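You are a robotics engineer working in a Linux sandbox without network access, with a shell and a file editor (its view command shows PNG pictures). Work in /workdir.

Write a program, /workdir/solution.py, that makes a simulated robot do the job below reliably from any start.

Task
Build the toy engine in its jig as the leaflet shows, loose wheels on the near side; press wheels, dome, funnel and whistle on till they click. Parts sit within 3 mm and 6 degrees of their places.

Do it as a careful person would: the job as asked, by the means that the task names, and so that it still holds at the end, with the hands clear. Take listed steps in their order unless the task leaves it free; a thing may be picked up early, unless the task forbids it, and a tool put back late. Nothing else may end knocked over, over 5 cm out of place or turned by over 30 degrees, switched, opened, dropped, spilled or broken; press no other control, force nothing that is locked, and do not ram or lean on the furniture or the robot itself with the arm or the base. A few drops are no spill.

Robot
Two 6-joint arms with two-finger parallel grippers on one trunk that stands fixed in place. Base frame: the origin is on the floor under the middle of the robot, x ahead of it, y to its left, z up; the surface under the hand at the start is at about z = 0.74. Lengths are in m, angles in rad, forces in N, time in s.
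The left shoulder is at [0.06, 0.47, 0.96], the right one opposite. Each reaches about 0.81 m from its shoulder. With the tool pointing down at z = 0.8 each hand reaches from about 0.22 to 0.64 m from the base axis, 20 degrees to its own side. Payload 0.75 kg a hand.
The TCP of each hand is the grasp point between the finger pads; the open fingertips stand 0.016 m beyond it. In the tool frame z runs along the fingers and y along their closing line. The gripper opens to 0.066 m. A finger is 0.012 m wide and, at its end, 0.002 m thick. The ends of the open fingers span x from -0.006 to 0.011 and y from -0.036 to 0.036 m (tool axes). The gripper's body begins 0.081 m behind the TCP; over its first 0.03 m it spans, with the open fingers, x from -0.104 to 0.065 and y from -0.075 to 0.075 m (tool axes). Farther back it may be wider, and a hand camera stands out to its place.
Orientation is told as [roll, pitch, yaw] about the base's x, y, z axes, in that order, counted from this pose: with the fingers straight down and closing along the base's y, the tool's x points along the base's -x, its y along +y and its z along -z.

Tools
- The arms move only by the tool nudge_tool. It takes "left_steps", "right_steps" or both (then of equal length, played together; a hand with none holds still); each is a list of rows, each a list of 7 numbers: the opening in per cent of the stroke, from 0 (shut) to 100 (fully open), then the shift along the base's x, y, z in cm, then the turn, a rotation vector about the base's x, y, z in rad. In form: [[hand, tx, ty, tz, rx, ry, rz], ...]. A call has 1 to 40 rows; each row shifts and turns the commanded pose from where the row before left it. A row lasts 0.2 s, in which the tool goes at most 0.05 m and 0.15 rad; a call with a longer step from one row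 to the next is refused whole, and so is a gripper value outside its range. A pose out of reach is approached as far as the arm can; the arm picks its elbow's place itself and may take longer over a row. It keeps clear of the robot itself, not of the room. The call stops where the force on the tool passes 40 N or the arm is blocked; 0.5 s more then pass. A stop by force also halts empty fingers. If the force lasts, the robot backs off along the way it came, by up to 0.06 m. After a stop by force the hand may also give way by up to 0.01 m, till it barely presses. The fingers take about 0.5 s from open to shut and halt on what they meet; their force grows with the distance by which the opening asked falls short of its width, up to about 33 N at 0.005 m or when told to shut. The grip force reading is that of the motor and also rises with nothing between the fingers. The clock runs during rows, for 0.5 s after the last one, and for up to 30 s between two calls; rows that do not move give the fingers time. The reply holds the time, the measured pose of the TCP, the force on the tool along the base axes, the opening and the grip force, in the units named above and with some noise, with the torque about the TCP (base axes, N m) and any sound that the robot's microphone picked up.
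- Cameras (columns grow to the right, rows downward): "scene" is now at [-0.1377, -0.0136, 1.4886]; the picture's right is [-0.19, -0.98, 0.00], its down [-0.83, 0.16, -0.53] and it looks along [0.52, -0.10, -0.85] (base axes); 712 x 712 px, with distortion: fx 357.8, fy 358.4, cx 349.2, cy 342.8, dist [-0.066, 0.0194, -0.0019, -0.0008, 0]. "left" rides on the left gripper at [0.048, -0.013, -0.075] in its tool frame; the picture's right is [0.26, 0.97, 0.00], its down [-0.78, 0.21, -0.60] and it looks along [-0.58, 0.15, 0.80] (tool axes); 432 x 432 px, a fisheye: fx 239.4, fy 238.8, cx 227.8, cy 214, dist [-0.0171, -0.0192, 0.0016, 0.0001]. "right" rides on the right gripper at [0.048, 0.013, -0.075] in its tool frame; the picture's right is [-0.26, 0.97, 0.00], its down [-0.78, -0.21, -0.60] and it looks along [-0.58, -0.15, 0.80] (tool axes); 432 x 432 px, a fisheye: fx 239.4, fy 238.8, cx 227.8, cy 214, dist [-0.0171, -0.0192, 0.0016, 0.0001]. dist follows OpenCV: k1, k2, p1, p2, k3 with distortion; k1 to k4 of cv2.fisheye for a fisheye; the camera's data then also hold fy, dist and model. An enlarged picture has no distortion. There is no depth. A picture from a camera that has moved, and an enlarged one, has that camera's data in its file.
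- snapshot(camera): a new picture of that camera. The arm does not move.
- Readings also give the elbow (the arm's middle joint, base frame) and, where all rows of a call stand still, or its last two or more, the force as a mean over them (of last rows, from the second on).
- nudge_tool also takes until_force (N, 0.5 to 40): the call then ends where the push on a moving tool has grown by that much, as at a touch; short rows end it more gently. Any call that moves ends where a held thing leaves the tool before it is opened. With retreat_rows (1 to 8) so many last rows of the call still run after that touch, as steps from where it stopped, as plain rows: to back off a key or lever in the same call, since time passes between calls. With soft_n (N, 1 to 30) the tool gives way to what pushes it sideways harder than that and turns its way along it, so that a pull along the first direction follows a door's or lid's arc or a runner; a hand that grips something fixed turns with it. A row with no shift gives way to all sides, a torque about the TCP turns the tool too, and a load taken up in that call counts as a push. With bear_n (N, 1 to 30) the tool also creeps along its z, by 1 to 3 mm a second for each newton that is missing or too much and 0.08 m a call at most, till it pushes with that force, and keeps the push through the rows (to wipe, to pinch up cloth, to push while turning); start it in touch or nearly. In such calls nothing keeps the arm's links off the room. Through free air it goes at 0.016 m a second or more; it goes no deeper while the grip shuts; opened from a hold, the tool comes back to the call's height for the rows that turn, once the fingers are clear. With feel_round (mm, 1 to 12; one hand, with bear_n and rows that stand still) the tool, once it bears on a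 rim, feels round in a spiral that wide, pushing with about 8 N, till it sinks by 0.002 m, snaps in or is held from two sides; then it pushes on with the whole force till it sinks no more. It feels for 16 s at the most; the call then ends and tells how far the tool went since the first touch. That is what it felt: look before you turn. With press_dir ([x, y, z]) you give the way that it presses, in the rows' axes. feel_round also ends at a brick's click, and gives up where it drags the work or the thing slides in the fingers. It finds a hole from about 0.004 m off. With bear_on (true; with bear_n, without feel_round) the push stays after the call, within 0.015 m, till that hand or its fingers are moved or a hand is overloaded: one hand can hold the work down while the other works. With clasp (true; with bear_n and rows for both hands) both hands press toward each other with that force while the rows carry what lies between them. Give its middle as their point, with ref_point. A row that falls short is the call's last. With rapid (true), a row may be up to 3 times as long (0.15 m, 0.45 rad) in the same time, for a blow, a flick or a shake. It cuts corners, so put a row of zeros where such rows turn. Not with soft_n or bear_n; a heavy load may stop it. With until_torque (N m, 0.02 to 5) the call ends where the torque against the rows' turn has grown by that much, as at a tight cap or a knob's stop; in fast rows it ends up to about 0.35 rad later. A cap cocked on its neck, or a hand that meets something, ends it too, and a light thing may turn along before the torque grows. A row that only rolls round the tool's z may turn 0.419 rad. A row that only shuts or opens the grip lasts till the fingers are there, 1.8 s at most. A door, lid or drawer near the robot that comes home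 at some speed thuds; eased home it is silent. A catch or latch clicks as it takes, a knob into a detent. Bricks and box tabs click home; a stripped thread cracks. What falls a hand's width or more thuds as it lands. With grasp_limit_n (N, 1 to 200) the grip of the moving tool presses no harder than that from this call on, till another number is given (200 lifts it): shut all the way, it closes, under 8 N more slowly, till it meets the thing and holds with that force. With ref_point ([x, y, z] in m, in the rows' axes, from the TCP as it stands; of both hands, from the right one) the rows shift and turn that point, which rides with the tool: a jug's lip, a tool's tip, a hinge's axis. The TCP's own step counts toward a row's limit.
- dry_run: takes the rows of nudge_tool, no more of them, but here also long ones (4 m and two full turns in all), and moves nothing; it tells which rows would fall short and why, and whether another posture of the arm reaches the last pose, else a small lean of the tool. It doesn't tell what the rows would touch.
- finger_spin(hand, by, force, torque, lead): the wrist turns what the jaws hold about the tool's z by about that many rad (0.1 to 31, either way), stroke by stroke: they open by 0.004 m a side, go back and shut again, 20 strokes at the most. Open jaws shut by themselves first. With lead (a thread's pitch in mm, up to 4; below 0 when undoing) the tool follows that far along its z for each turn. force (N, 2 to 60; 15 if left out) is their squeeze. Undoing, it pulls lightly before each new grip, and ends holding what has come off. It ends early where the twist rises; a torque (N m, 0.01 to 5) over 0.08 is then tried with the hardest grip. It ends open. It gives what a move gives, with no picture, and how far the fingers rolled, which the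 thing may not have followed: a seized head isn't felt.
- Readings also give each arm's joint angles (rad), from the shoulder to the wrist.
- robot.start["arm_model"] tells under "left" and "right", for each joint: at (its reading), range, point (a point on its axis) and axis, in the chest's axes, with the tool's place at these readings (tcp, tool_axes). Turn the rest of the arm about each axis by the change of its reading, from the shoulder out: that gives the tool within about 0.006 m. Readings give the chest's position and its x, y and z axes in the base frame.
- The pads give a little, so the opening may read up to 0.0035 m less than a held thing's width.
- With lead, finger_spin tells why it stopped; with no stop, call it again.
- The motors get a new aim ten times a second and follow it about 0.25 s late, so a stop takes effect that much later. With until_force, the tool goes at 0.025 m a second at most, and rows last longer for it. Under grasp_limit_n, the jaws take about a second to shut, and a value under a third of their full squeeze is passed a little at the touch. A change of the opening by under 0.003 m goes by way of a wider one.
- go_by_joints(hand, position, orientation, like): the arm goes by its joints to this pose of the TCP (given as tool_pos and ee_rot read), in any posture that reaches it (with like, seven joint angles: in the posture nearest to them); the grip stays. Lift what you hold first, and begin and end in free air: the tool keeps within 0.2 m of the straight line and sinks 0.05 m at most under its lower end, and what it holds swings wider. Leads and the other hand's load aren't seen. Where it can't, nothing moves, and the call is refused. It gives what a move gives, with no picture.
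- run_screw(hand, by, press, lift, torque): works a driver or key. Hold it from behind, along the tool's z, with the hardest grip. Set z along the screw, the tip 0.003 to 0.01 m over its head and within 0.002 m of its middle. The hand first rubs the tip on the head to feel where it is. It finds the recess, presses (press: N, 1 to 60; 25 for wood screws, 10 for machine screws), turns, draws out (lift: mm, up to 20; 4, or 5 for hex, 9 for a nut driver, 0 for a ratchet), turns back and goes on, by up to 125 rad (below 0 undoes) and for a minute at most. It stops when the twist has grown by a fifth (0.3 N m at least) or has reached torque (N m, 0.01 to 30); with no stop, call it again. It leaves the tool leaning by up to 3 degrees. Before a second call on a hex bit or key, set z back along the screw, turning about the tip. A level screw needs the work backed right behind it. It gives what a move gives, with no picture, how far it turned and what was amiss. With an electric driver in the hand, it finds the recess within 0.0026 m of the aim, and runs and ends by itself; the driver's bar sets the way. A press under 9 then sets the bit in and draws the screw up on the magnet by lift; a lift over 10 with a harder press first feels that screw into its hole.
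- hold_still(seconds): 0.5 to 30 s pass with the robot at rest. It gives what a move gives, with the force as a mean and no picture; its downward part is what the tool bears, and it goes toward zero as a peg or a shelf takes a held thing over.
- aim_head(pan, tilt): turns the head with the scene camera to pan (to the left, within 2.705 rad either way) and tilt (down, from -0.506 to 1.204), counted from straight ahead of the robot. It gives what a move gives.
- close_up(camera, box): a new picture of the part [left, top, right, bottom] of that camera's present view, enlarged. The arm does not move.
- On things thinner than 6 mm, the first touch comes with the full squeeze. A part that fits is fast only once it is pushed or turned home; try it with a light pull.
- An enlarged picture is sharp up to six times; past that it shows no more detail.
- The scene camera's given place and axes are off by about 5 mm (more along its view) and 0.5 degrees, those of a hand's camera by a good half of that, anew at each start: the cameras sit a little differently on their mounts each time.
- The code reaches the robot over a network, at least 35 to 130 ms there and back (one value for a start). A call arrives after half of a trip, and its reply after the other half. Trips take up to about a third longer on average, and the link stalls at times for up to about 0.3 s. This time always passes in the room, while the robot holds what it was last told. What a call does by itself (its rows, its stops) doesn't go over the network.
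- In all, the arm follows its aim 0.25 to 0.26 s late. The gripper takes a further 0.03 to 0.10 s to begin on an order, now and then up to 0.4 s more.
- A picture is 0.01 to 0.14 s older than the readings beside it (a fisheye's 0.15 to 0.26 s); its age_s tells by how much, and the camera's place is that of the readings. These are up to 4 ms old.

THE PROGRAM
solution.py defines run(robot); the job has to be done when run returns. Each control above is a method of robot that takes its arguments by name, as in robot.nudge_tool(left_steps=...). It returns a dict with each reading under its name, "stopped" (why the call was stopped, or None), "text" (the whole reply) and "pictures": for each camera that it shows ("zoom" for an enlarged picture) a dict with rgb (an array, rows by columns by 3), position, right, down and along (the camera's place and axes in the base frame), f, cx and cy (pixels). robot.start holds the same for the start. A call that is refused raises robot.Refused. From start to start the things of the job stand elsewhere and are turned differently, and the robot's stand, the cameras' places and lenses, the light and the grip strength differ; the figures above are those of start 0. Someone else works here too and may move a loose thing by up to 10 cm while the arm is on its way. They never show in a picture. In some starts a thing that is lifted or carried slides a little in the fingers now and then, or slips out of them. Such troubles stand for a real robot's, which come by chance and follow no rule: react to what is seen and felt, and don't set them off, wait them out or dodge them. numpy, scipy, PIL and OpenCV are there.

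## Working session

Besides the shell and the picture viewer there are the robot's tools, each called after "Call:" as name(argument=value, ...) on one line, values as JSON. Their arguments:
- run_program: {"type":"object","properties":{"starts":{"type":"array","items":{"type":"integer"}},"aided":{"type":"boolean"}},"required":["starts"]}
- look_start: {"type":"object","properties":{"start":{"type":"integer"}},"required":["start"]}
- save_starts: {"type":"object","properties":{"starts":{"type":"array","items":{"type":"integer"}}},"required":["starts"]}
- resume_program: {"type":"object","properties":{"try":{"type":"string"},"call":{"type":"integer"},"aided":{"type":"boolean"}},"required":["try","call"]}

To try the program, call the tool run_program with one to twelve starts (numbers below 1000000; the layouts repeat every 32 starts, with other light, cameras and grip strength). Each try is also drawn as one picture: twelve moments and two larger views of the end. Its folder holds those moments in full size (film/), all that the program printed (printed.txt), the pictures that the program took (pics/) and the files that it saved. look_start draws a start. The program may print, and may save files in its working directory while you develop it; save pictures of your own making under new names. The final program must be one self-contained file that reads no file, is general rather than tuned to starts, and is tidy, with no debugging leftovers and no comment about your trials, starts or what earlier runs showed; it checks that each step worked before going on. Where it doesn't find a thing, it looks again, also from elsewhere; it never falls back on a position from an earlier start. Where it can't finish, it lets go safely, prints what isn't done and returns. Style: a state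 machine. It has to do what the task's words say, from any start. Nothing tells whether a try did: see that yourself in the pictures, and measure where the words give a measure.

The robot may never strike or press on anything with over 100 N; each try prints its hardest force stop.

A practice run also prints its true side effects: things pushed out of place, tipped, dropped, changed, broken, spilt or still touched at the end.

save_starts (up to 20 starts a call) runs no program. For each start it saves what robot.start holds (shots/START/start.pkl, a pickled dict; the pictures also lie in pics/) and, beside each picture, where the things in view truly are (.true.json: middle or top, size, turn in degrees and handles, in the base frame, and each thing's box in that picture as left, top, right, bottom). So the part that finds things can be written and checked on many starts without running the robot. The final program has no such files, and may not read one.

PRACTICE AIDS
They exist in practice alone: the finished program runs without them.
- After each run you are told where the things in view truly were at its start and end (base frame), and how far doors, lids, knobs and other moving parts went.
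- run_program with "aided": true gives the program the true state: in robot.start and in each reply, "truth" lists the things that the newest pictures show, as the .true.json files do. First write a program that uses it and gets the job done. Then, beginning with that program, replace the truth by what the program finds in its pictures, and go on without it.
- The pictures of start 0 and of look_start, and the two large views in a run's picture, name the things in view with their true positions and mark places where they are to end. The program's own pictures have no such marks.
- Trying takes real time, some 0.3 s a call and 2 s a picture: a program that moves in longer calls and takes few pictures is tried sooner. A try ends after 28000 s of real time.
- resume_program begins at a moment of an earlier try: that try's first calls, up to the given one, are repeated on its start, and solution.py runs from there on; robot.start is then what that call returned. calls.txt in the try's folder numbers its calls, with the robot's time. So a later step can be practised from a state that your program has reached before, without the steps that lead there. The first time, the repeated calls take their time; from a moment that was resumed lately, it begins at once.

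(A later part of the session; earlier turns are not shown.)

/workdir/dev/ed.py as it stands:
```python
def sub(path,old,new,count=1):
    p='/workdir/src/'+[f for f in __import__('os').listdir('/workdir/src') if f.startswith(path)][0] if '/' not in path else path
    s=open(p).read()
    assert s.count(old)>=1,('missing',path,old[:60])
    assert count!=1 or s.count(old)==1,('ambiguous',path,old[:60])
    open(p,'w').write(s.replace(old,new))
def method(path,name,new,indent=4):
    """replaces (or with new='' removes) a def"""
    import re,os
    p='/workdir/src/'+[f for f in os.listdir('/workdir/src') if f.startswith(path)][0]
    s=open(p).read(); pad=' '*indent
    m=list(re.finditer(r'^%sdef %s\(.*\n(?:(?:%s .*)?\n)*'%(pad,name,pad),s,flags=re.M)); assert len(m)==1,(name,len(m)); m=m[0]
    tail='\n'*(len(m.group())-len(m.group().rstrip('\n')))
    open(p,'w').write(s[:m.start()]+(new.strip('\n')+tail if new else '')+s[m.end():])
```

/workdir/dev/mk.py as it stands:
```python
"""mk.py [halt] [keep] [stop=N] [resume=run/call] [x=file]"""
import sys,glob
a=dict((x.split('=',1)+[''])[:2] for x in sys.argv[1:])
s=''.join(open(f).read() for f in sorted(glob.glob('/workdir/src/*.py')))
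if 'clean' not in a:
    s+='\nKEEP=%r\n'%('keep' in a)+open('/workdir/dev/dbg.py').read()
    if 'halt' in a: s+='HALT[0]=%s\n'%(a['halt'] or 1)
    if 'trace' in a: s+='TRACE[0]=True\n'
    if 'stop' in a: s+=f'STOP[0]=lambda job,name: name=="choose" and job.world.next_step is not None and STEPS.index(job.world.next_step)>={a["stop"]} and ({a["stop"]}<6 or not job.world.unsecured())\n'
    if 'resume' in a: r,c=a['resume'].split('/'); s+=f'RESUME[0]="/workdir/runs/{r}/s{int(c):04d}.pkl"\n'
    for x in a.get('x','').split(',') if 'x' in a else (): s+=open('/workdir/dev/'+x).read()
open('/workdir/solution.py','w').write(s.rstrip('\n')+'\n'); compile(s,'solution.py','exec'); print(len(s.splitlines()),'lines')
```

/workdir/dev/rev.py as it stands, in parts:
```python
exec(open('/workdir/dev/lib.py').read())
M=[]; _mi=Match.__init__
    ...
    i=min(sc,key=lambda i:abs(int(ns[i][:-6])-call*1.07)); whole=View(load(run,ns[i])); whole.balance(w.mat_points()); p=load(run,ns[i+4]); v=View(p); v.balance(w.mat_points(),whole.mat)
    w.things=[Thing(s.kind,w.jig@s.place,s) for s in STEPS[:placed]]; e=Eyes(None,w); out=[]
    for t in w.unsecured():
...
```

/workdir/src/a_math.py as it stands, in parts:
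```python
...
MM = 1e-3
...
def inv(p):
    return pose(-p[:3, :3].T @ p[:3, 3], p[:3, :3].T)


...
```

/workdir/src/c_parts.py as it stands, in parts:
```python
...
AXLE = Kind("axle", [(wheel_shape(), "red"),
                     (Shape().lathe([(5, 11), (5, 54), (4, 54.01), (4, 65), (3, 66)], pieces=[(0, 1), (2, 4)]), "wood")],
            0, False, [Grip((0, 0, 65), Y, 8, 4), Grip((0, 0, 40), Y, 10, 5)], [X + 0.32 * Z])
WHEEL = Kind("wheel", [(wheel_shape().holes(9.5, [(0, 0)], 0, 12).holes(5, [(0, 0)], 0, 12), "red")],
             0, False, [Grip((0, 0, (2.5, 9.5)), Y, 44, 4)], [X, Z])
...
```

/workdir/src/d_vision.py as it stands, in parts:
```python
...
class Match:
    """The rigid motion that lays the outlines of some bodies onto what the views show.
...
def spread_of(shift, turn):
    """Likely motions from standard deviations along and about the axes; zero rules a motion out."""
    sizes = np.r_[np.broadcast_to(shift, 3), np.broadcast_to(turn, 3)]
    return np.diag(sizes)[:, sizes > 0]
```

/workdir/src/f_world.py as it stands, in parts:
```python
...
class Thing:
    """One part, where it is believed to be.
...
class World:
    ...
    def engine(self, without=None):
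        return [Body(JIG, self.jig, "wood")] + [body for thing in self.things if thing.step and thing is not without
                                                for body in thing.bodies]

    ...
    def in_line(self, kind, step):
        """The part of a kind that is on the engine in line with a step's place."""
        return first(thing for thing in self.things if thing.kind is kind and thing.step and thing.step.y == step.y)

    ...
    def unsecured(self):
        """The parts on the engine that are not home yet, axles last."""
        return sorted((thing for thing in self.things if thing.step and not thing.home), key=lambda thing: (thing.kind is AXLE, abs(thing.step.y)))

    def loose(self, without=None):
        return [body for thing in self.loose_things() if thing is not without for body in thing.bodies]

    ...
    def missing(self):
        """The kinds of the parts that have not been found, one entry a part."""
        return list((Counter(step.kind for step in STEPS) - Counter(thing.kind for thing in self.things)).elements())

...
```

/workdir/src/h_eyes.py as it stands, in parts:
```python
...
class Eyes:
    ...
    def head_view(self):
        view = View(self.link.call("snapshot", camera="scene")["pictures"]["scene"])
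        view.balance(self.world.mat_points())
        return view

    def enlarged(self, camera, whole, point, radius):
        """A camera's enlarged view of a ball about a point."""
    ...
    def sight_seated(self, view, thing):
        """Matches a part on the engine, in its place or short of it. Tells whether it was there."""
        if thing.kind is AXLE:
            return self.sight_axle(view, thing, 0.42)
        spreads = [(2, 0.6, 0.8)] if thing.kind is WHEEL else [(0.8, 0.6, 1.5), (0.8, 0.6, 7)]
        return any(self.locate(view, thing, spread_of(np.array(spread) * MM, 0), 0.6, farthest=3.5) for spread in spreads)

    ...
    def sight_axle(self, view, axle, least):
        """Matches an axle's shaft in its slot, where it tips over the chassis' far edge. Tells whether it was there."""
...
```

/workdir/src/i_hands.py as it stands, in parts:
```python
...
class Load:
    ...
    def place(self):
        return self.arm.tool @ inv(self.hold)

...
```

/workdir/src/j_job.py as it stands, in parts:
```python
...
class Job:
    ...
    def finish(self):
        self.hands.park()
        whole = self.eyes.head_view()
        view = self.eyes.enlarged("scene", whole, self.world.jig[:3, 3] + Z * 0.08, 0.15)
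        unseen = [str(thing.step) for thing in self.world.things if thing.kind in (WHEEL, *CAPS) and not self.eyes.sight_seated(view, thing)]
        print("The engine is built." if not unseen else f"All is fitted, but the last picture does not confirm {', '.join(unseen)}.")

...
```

```bash
cd /workdir && cat > tmp/e.py <<'EOF'
import sys; sys.path.insert(0,'/workdir/dev')
from ed import *
method('h','review','''
    def engine_view(self, whole):
        """The head camera's enlarged view of the engine, laid onto the jig."""
        world = self.world
        view = self.enlarged("scene", whole, world.jig[:3, 3] + Z * 0.07, 0.15)
        match = Match([view], world.engine()[:1], world.engine()[1:] + world.loose(), world.jig[:3, 3] + Z * 0.04, spread_of(2 * MM, 0.008))
        if match.score > 0.5:
            view.pose = inv(match.motion) @ view.pose
        return view

    def review(self, whole):
        """Sees whether the parts that are not home are still on the engine, and whether a lost one fell into its place."""
        world, step, view = self.world, self.world.next_step, self.engine_view(whole)
        if step and step.kind in world.missing():
            world.things.append(Thing(step.kind, world.jig @ step.place, step))
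        for thing in world.unsecured():
            if not (thing.kind is AXLE and world.in_line(WHEEL, thing.step) or self.sight_seated(view, thing)):
                world.things.remove(thing)
''')
sub('j','''        whole = self.eyes.head_view()
        view = self.eyes.enlarged("scene", whole, self.world.jig[:3, 3] + Z * 0.08, 0.15)
''','''        view = self.eyes.engine_view(self.eyes.head_view())
''')
EOF
python3 tmp/e.py && cat dev/lib.py | head -30 && sed -i 's/e=Eyes(None,w); out=\[\]/e=Eyes(None,w); out=[]; e.enlarged=lambda *a: v; p0=v.pose; M.clear(); e.engine_view(whole); out.append("jig "+M[0]+str((1e3*(apply(p0@inv(v.pose),w.jig[:3,3]+Z*.04)-w.jig[:3,3]-Z*.04)).round(1)))/' dev/rev.py && python3 dev/rev.py
```

```text
import os; os.environ['OMP_NUM_THREADS']='1'; os.environ['OPENBLAS_NUM_THREADS']='1'
import glob,json,pickle,time,sys
from PIL import Image
for _f in sorted(glob.glob('/workdir/src/*.py')): exec(compile(open(_f).read(),_f,'exec'))
np.set_printoptions(precision=2,suppress=True,linewidth=170)
def load(run,n):
    f=glob.glob(f'/workdir/runs/{run}/pics/{n:03d}_*.png' if isinstance(n,int) else f'/workdir/runs/{run}/pics/{n}.png')[0]
    p=json.load(open(f[:-4]+'.json')); p['rgb']=np.array(Image.open(f).convert('RGB')); return p
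def names_of(run): return [f.split('/')[-1][:-4] for f in sorted(glob.glob(f'/workdir/runs/{run}/pics/*.png'))]
def tile(ims,cols,out='/workdir/tmp/m.png'):
    while len(ims)%cols: ims=ims+[ims[0]*0]
    Image.fromarray(np.vstack([np.hstack(ims[i:i+cols]) for i in range(0,len(ims),cols)])).save(out)
def dots(im,uv,col,s=1,r=12):
    for u,w in uv: cv2.circle(im,(int(((u+.5)*s-.5)*16),int(((w+.5)*s-.5)*16)),r,col,-1,cv2.LINE_AA,4)
KINDS=list(dict.fromkeys(s.kind for s in STEPS))
def kind_of(name): return next((k for k in KINDS[::-1] if name.endswith(k.name)),None)
def truth(st):
    d={}
    for f in sorted(glob.glob(f'/workdir/shots/{st}/pics/*.true.json')):
        for t in json.load(open(f))['things']: d[t['name'],tuple(t['centre'])]=t
    return list(d.values())
def overlay(v,rgb,bodies,s=1,hiders=(),im=None,col=(0,255,0)):
    if im is None: im=cv2.resize(rgb,None,fx=s,fy=s,interpolation=cv2.INTER_CUBIC)
    o=Outline(v,bodies,list(hiders),np.eye(4),spacing=4/s); dots(im,v.project(o.points),col,s,11); return im
def hand_views(run,ns):
    out=[]
    for n in ns:
        d=pickle.load(open(f'/workdir/runs/{run}/v{n:03d}.pkl','rb')); v=View(d['picture']); v.pose=d['pose']; v.mat=d['mat']; v.rgb=np.asarray(d['picture']['rgb'])
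        w=World(d['jig']); w.leaflet=d['leaflet']
        for nm,p,f in d['things']: t=Thing(kind_of(nm),p); t.fitted=f; w.things.append(t)
start15 jig 0.95/339(0.7)[ 0.4 -0.8 -0.6]; a+0 0.91/104(2.6); a+52 0.88/103(2.9); a-52 0.50/102(2.0)
start15 jig 0.92/312(0.3)[ 0.3 -0.3 -0.7]; w+0 0.99/42(1.0); w+52 1.00/42(0.9); w-52 0.96/41(5.7) NO; a-52 0.26/103(1.4) NO
start5 jig 0.90/323(1.6)[-1.  -0.6  0.5]; w+0 1.00/42(0.9); w+52 0.99/43(0.5); w-52 0.73/43(4.5) NO; a-52 0.23/107(2.1) NO
start13 jig 0.90/334(6.4)[ 10.   -0.1 -12.8]; a+0 0.88/105(2.2); a+52 0.90/104(2.5)
start13 jig 0.94/273(6.8)[ 11.3   0.8 -13.7]; w+0 1.00/43(1.2); w+52 1.00/43(1.1); w-52 0.20/42(2.8) NO; a-52 0.40/84(1.3) NO
start9 jig 0.90/333(0.5)[ 0.3 -0.8 -1. ]; a+0 0.85/94(3.0); a+52 0.83/106(2.8); a-52 0.55/81(3.4)
start4 jig 0.94/351(1.0)[-0.8  0.9  1.3]; a+52 0.37/83(2.5) NO
start7 jig 0.96/299(1.6)[ 2.8 -0.  -2.8]; w+0 0.99/40(1.0); w+52 1.00/40(0.8); w-52 0.99/42(1.1); k+52 0.97/16(0.9)
start7 jig 0.93/286(1.3)[ 2.2  0.8 -2.4]; w+0 0.99/40(1.0); k+0 0.97/18(0.7); w+52 0.98/41(0.8); w-52 1.00/42(0.6); k+52 1.00/15(0.9); k-52 0.71/23(1.5)
```

```bash
cd /workdir && cat > tmp/e.py <<'EOF'
import sys; sys.path.insert(0,'/workdir/dev')
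from ed import *
sub('h','spread_of(2 * MM, 0.008))','spread_of(4 * MM, 0.008))')
sub('h','return self.sight_axle(view, thing, 0.42)','return self.sight_axle(view, thing, 0.42 if view.fisheye else 0.68)')
EOF
python3 tmp/e.py && python3 dev/mk.py halt=5 stop=7 x=x2.py,x3.py
```

```text
2498 lines
```

Call:
run_program(starts=[9,4,13,15,5,7], aided=true)

```text
start 9: the program ran to its end; ended at 1064 s after 827 calls; force stops 0; side effects: none; picture: runs/044_start9/film.png
truly, at the start (base frame, m): wheeled axle middle [0.5, -0.075, 0.773], turned 104.0 degrees; walnut keeper middle [0.231, 0.092, 0.749], turned 104.0 degrees; wheeled axle middle [0.265, 0.292, 0.773], turned -165.0 degrees; walnut keeper middle [0.453, 0.183, 0.749], turned 105.0 degrees; wheeled axle middle [0.447, 0.402, 0.773], turned 13.0 degrees; walnut keeper middle [0.498, 0.236, 0.749], turned -51.0 degrees; yellow buffer beam middle [0.291, 0.199, 0.75], turned -139.0 degrees; yellow buffer beam middle [0.355, 0.423, 0.75], turned 75.0 degrees; walnut footplate middle [0.278, -0.145, 0.745], turned -91.0 degrees; green boiler middle [0.568, -0.319, 0.762], turned 9.0 degrees; black smokebox middle [0.252, -0.37, 0.762], turned -126.0 degrees; blue cab middle [0.493, -0.45, 0.773], turned 51.0 degrees; white cab roof middle [0.352, -0.315, 0.745], turned -87.0 degrees; loose red wheel middle [0.494, 0.076, 0.746], turned -79.0 degrees; loose red wheel middle [0.301, 0.108, 0.746], turned -118.0 degrees; loose red wheel middle [0.339, 0.302, 0.746], turned 137.0 degrees
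truly, at the end (base frame, m): wheeled axle middle [0.429, -0.101, 0.774], turned -90.0 degrees; walnut keeper middle [0.231, 0.092, 0.749], turned 104.0 degrees; wheeled axle middle [0.43, -0.049, 0.775], turned -65.0 degrees; walnut keeper middle [0.273, 0.051, 0.749], turned 89.0 degrees; wheeled axle middle [0.468, -0.112, 0.753], turned -48.0 degrees; walnut keeper middle [0.611, 0.35, 0.749], turned 0.0 degrees; yellow buffer beam middle [0.291, 0.199, 0.75], turned -139.0 degrees; yellow buffer beam middle [0.355, 0.423, 0.75], turned 75.0 degrees; walnut footplate middle [0.507, 0.109, 0.745], turned -90.0 degrees; green boiler middle [0.568, -0.319, 0.762], turned 9.0 degrees; black smokebox middle [0.252, -0.37, 0.762], turned -126.0 degrees; blue cab middle [0.493, -0.45, 0.773], turned 51.0 degrees; white cab roof middle [0.352, -0.315, 0.745], turned -87.0 degrees; loose red wheel middle [0.372, 0.098, 0.746], turned -51.0 degrees; loose red wheel middle [0.301, 0.108, 0.746], turned -118.0 degrees; loose red wheel middle [0.339, 0.302, 0.746], turned 137.0 degrees
Setback: the axle at +52 mm does not show in its place.
Setback: the axle is not in the fingers as it was.
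Setback: there is no way to fit the axle at -52 mm.
Setback: there is no way to fit the axle at -52 mm.
Setback: there is no way to fit the axle at -52 mm.

start 4: the program ran to its end; ended at 1156 s after 999 calls; force stops 0; side effects: none; picture: runs/044_start4/film.png
truly, at the start (base frame, m): wheeled axle middle [0.247, 0.157, 0.773], turned 136.0 degrees; walnut keeper middle [0.268, -0.26, 0.749], turned 47.0 degrees; wheeled axle middle [0.458, 0.253, 0.773], turned -13.0 degrees; walnut keeper middle [0.398, 0.063, 0.749], turned -20.0 degrees; wheeled axle middle [0.42, 0.345, 0.773], turned 151.0 degrees; walnut keeper middle [0.548, -0.02, 0.749], turned -146.0 degrees; yellow buffer beam middle [0.236, 0.067, 0.75], turned -17.0 degrees; yellow buffer beam middle [0.594, -0.122, 0.75], turned 84.0 degrees; walnut footplate middle [0.324, -0.086, 0.745], turned -95.0 degrees; green boiler middle [0.668, -0.414, 0.762], turned -119.0 degrees; black smokebox middle [0.242, -0.592, 0.762], turned 157.0 degrees; blue cab middle [0.583, -0.182, 0.773], turned -75.0 degrees; white cab roof middle [0.489, -0.497, 0.745], turned 30.0 degrees; loose red wheel middle [0.506, 0.12, 0.746], turned 81.0 degrees; loose red wheel middle [0.333, 0.111, 0.746], turned -104.0 degrees; loose red wheel middle [0.578, 0.094, 0.746], turned -13.0 degrees
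truly, at the end (base frame, m): wheeled axle middle [0.496, -0.196, 0.773], turned -142.0 degrees; walnut keeper middle [0.268, -0.26, 0.749], turned 47.0 degrees; wheeled axle middle [0.493, -0.096, 0.773], turned 106.0 degrees; walnut keeper middle [0.398, 0.063, 0.749], turned -20.0 degrees; wheeled axle middle [0.492, -0.151, 0.773], turned -32.0 degrees; walnut keeper middle [0.548, -0.02, 0.749], turned -146.0 degrees; yellow buffer beam middle [0.236, 0.067, 0.75], turned -17.0 degrees; yellow buffer beam middle [0.594, -0.122, 0.75], turned 84.0 degrees; walnut footplate middle [0.324, -0.086, 0.745], turned -95.0 degrees; green boiler middle [0.668, -0.414, 0.762], turned -119.0 degrees; black smokebox middle [0.242, -0.592, 0.762], turned 157.0 degrees; blue cab middle [0.583, -0.182, 0.773], turned -75.0 degrees; white cab roof middle [0.489, -0.497, 0.745], turned 30.0 degrees; loose red wheel middle [0.506, 0.12, 0.746], turned 81.0 degrees; loose red wheel middle [0.395, -0.576, 0.746], turned -29.0 degrees; loose red wheel middle [0.578, 0.094, 0.746], turned -13.0 degrees
Setback: fell.
Setback: fell.
Setback: the wheel at +0 mm does not line up with its axle.
Setback: fell.
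Setback: fell.

start 13: the program ran to its end; ended at 1191 s after 1043 calls; force stops 0; side effects: none; picture: runs/044_start13/film.png
truly, at the start (base frame, m): wheeled axle middle [0.521, 0.085, 0.773], turned 59.0 degrees; walnut keeper middle [0.228, 0.248, 0.749], turned -87.0 degrees; wheeled axle middle [0.607, 0.161, 0.773], turned -73.0 degrees; walnut keeper middle [0.528, -0.009, 0.749], turned 97.0 degrees; wheeled axle middle [0.496, 0.303, 0.773], turned 138.0 degrees; walnut keeper middle [0.396, 0.279, 0.749], turned -31.0 degrees; yellow buffer beam middle [0.3, 0.057, 0.75], turned 52.0 degrees; yellow buffer beam middle [0.231, 0.13, 0.75], turned -135.0 degrees; walnut footplate middle [0.294, -0.124, 0.745], turned 112.0 degrees; green boiler middle [0.502, -0.281, 0.762], turned -173.0 degrees; black smokebox middle [0.332, -0.361, 0.762], turned -68.0 degrees; blue cab middle [0.455, -0.374, 0.773], turned -129.0 degrees; white cab roof middle [0.585, -0.1, 0.745], turned 117.0 degrees; loose red wheel middle [0.313, 0.128, 0.746], turned -58.0 degrees; loose red wheel middle [0.431, 0.155, 0.746], turned 2.0 degrees; loose red wheel middle [0.455, 0.392, 0.746], turned 88.0 degrees
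truly, at the end (base frame, m): wheeled axle middle [0.49, 0.002, 0.773], turned 11.0 degrees; walnut keeper middle [0.228, 0.248, 0.749], turned -87.0 degrees; wheeled axle middle [0.428, -0.103, 0.774], turned -87.0 degrees; walnut keeper middle [0.532, -0.011, 0.749], turned 100.0 degrees; wheeled axle middle [0.491, -0.044, 0.773], turned -59.0 degrees; walnut keeper middle [0.396, 0.279, 0.749], turned -31.0 degrees; yellow buffer beam middle [0.3, 0.057, 0.75], turned 52.0 degrees; yellow buffer beam middle [0.231, 0.13, 0.75], turned -135.0 degrees; walnut footplate middle [0.294, -0.124, 0.745], turned 112.0 degrees; green boiler middle [0.502, -0.281, 0.762], turned -173.0 degrees; black smokebox middle [0.332, -0.361, 0.762], turned -68.0 degrees; blue cab middle [0.455, -0.374, 0.773], turned -129.0 degrees; white cab roof middle [0.585, -0.1, 0.745], turned 117.0 degrees; loose red wheel middle [0.582, 0.216, 0.746], turned -95.0 degrees; loose red wheel middle [0.431, 0.155, 0.746], turned 2.0 degrees; loose red wheel middle [0.288, 0.372, 0.746], turned 72.0 degrees
Setback: fell.
Setback: fell.
Setback: the wheel at +0 mm does not line up with its axle.
Setback: the wheel at +0 mm does not line up with its axle.
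Setback: the wheel does not lie as it was set down.

start 15: the program ran to its end; ended at 687 s after 512 calls; force stops 0; side effects: none; picture: runs/044_start15/film.png
truly, at the start (base frame, m): wheeled axle middle [0.593, 0.081, 0.773], turned -81.0 degrees; walnut keeper middle [0.597, 0.296, 0.749], turned -66.0 degrees; wheeled axle middle [0.586, 0.161, 0.773], turned -41.0 degrees; walnut keeper middle [0.523, 0.297, 0.749], turned 48.0 degrees; wheeled axle middle [0.355, 0.309, 0.773], turned 142.0 degrees; walnut keeper middle [0.36, 0.229, 0.749], turned -122.0 degrees; yellow buffer beam middle [0.498, 0.426, 0.75], turned 156.0 degrees; yellow buffer beam middle [0.641, 0.357, 0.75], turned 140.0 degrees; walnut footplate middle [0.35, 0.058, 0.745], turned -118.0 degrees; green boiler middle [0.493, -0.326, 0.762], turned -89.0 degrees; black smokebox middle [0.398, -0.147, 0.762], turned -87.0 degrees; blue cab middle [0.562, -0.044, 0.773], turned 74.0 degrees; white cab roof middle [0.268, -0.211, 0.745], turned -147.0 degrees; loose red wheel middle [0.445, 0.223, 0.746], turned 63.0 degrees; loose red wheel middle [0.435, 0.298, 0.746], turned -110.0 degrees; loose red wheel middle [0.293, 0.387, 0.746], turned -101.0 degrees
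truly, at the end (base frame, m): wheeled axle middle [0.478, 0.0, 0.773], turned 97.0 degrees; walnut keeper middle [0.597, 0.296, 0.749], turned -66.0 degrees; walnut keeper middle [0.523, 0.297, 0.749], turned 48.0 degrees; wheeled axle middle [0.478, 0.052, 0.773], turned 90.0 degrees; walnut keeper middle [0.36, 0.229, 0.749], turned -122.0 degrees; yellow buffer beam middle [0.498, 0.426, 0.75], turned 156.0 degrees; yellow buffer beam middle [0.641, 0.357, 0.75], turned 140.0 degrees; walnut footplate middle [0.315, 0.005, 0.745], turned -118.0 degrees; green boiler middle [0.493, -0.326, 0.762], turned -89.0 degrees; black smokebox middle [0.398, -0.147, 0.762], turned -87.0 degrees; blue cab middle [0.28, 0.177, 0.773], turned 91.0 degrees; white cab roof middle [0.268, -0.211, 0.745], turned -147.0 degrees; loose red wheel middle [0.445, 0.223, 0.746], turned 63.0 degrees; loose red wheel middle [0.435, 0.298, 0.746], turned -110.0 degrees; loose red wheel middle [0.293, 0.387, 0.746], turned -101.0 degrees; yellow dome middle [0.654, -0.129, 0.752], turned -55.0 degrees
Setback: fell.
Setback: fell.
Setback: there is no way to fit the axle at -52 mm.
Setback: there is no way to fit the axle at -52 mm.
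Setback: there is no way to fit the axle at -52 mm.

start 5: the program ran to its end; ended at 1043 s after 907 calls; force stops 0; side effects: en wheel3 is still touched; picture: runs/044_start5/film.png
truly, at the start (base frame, m): wheeled axle middle [0.278, 0.414, 0.773], turned -28.0 degrees; walnut keeper middle [0.596, 0.196, 0.749], turned 84.0 degrees; wheeled axle middle [0.232, 0.303, 0.773], turned -97.0 degrees; walnut keeper middle [0.347, 0.292, 0.749], turned 25.0 degrees; wheeled axle middle [0.498, 0.184, 0.773], turned 42.0 degrees; walnut keeper middle [0.247, 0.163, 0.749], turned -153.0 degrees; yellow buffer beam middle [0.595, 0.28, 0.75], turned 6.0 degrees; yellow buffer beam middle [0.255, 0.096, 0.75], turned -30.0 degrees; walnut footplate middle [0.34, 0.071, 0.745], turned -83.0 degrees; green boiler middle [0.58, -0.105, 0.762], turned -90.0 degrees; black smokebox middle [0.313, -0.252, 0.762], turned -66.0 degrees; blue cab middle [0.429, -0.333, 0.773], turned -97.0 degrees; white cab roof middle [0.565, 0.077, 0.745], turned 39.0 degrees; loose red wheel middle [0.422, 0.281, 0.746], turned -44.0 degrees; loose red wheel middle [0.397, 0.362, 0.746], turned 59.0 degrees; loose red wheel middle [0.257, 0.495, 0.746], turned 179.0 degrees
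truly, at the end (base frame, m): wheeled axle middle [0.429, 0.05, 0.773], turned -89.0 degrees; walnut keeper middle [0.596, 0.196, 0.749], turned 84.0 degrees; wheeled axle middle [0.494, 0.101, 0.773], turned 118.0 degrees; walnut keeper middle [0.347, 0.292, 0.749], turned 25.0 degrees; wheeled axle middle [0.482, -0.002, 0.773], turned -11.0 degrees; walnut keeper middle [0.247, 0.163, 0.749], turned -153.0 degrees; yellow buffer beam middle [0.595, 0.28, 0.75], turned 6.0 degrees; yellow buffer beam middle [0.255, 0.096, 0.75], turned -30.0 degrees; walnut footplate middle [0.34, 0.071, 0.745], turned -83.0 degrees; green boiler middle [0.58, -0.105, 0.762], turned -90.0 degrees; black smokebox middle [0.313, -0.252, 0.762], turned -66.0 degrees; blue cab middle [0.429, -0.333, 0.773], turned -97.0 degrees; white cab roof middle [0.565, 0.077, 0.745], turned 39.0 degrees; loose red wheel middle [0.422, 0.281, 0.746], turned -44.0 degrees; loose red wheel middle [0.401, 0.049, 0.772], turned 91.0 degrees; loose red wheel middle [0.389, 0.103, 0.777], turned 158.0 degrees
Setback: the axle is not where it was.
Setback: the wheel at +0 mm does not line up with its axle.
Setback: the axle at +52 mm does not show in its place.
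Setback: fell.
Setback: the wheel at +52 mm does not line up with its axle.

start 7: the program ran to its end; ended at 656 s after 456 calls; force stops 0; side effects: none; picture: runs/044_start7/film.png
truly, at the start (base frame, m): wheeled axle middle [0.311, 0.381, 0.773], turned -77.0 degrees; walnut keeper middle [0.563, 0.323, 0.749], turned -35.0 degrees; wheeled axle middle [0.55, 0.216, 0.773], turned -31.0 degrees; walnut keeper middle [0.568, 0.38, 0.749], turned 115.0 degrees; wheeled axle middle [0.71, 0.392, 0.773], turned 23.0 degrees; walnut keeper middle [0.621, 0.316, 0.749], turned -14.0 degrees; yellow buffer beam middle [0.291, 0.584, 0.75], turned -118.0 degrees; yellow buffer beam middle [0.392, 0.174, 0.75], turned -170.0 degrees; walnut footplate middle [0.303, 0.012, 0.745], turned -94.0 degrees; green boiler middle [0.611, 0.115, 0.762], turned 127.0 degrees; black smokebox middle [0.591, -0.149, 0.762], turned 48.0 degrees; blue cab middle [0.333, -0.376, 0.773], turned 179.0 degrees; white cab roof middle [0.604, -0.339, 0.745], turned 136.0 degrees; loose red wheel middle [0.4, 0.268, 0.746], turned -57.0 degrees; loose red wheel middle [0.423, 0.356, 0.746], turned 92.0 degrees; loose red wheel middle [0.51, 0.437, 0.746], turned 15.0 degrees
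truly, at the end (base frame, m): wheeled axle middle [0.484, 0.154, 0.799], turned 69.0 degrees; walnut keeper middle [0.563, 0.323, 0.749], turned -35.0 degrees; wheeled axle middle [0.514, 0.153, 0.769], turned -93.0 degrees; walnut keeper middle [0.568, 0.38, 0.749], turned 115.0 degrees; wheeled axle middle [0.502, 0.147, 0.787], turned -101.0 degrees; walnut keeper middle [0.621, 0.316, 0.749], turned -14.0 degrees; yellow buffer beam middle [0.291, 0.584, 0.75], turned -118.0 degrees; yellow buffer beam middle [0.392, 0.174, 0.75], turned -170.0 degrees; walnut footplate middle [0.303, 0.012, 0.745], turned -94.0 degrees; green boiler middle [0.612, 0.114, 0.762], turned 127.0 degrees; black smokebox middle [0.591, -0.149, 0.762], turned 48.0 degrees; blue cab middle [0.333, -0.376, 0.773], turned 179.0 degrees; white cab roof middle [0.604, -0.339, 0.745], turned 136.0 degrees; loose red wheel middle [0.4, 0.268, 0.746], turned -57.0 degrees; loose red wheel middle [0.423, 0.356, 0.746], turned 92.0 degrees; loose red wheel middle [0.51, 0.437, 0.746], turned 15.0 degrees
Setback: the axle at +52 mm does not show in its place.
Setback: the axle at +52 mm does not show in its place.
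Setback: the axle is not in the fingers as it was.
Setback: the axle is not in the fingers as it was.
Setback: there is no way to fit the axle at +52 mm.
```

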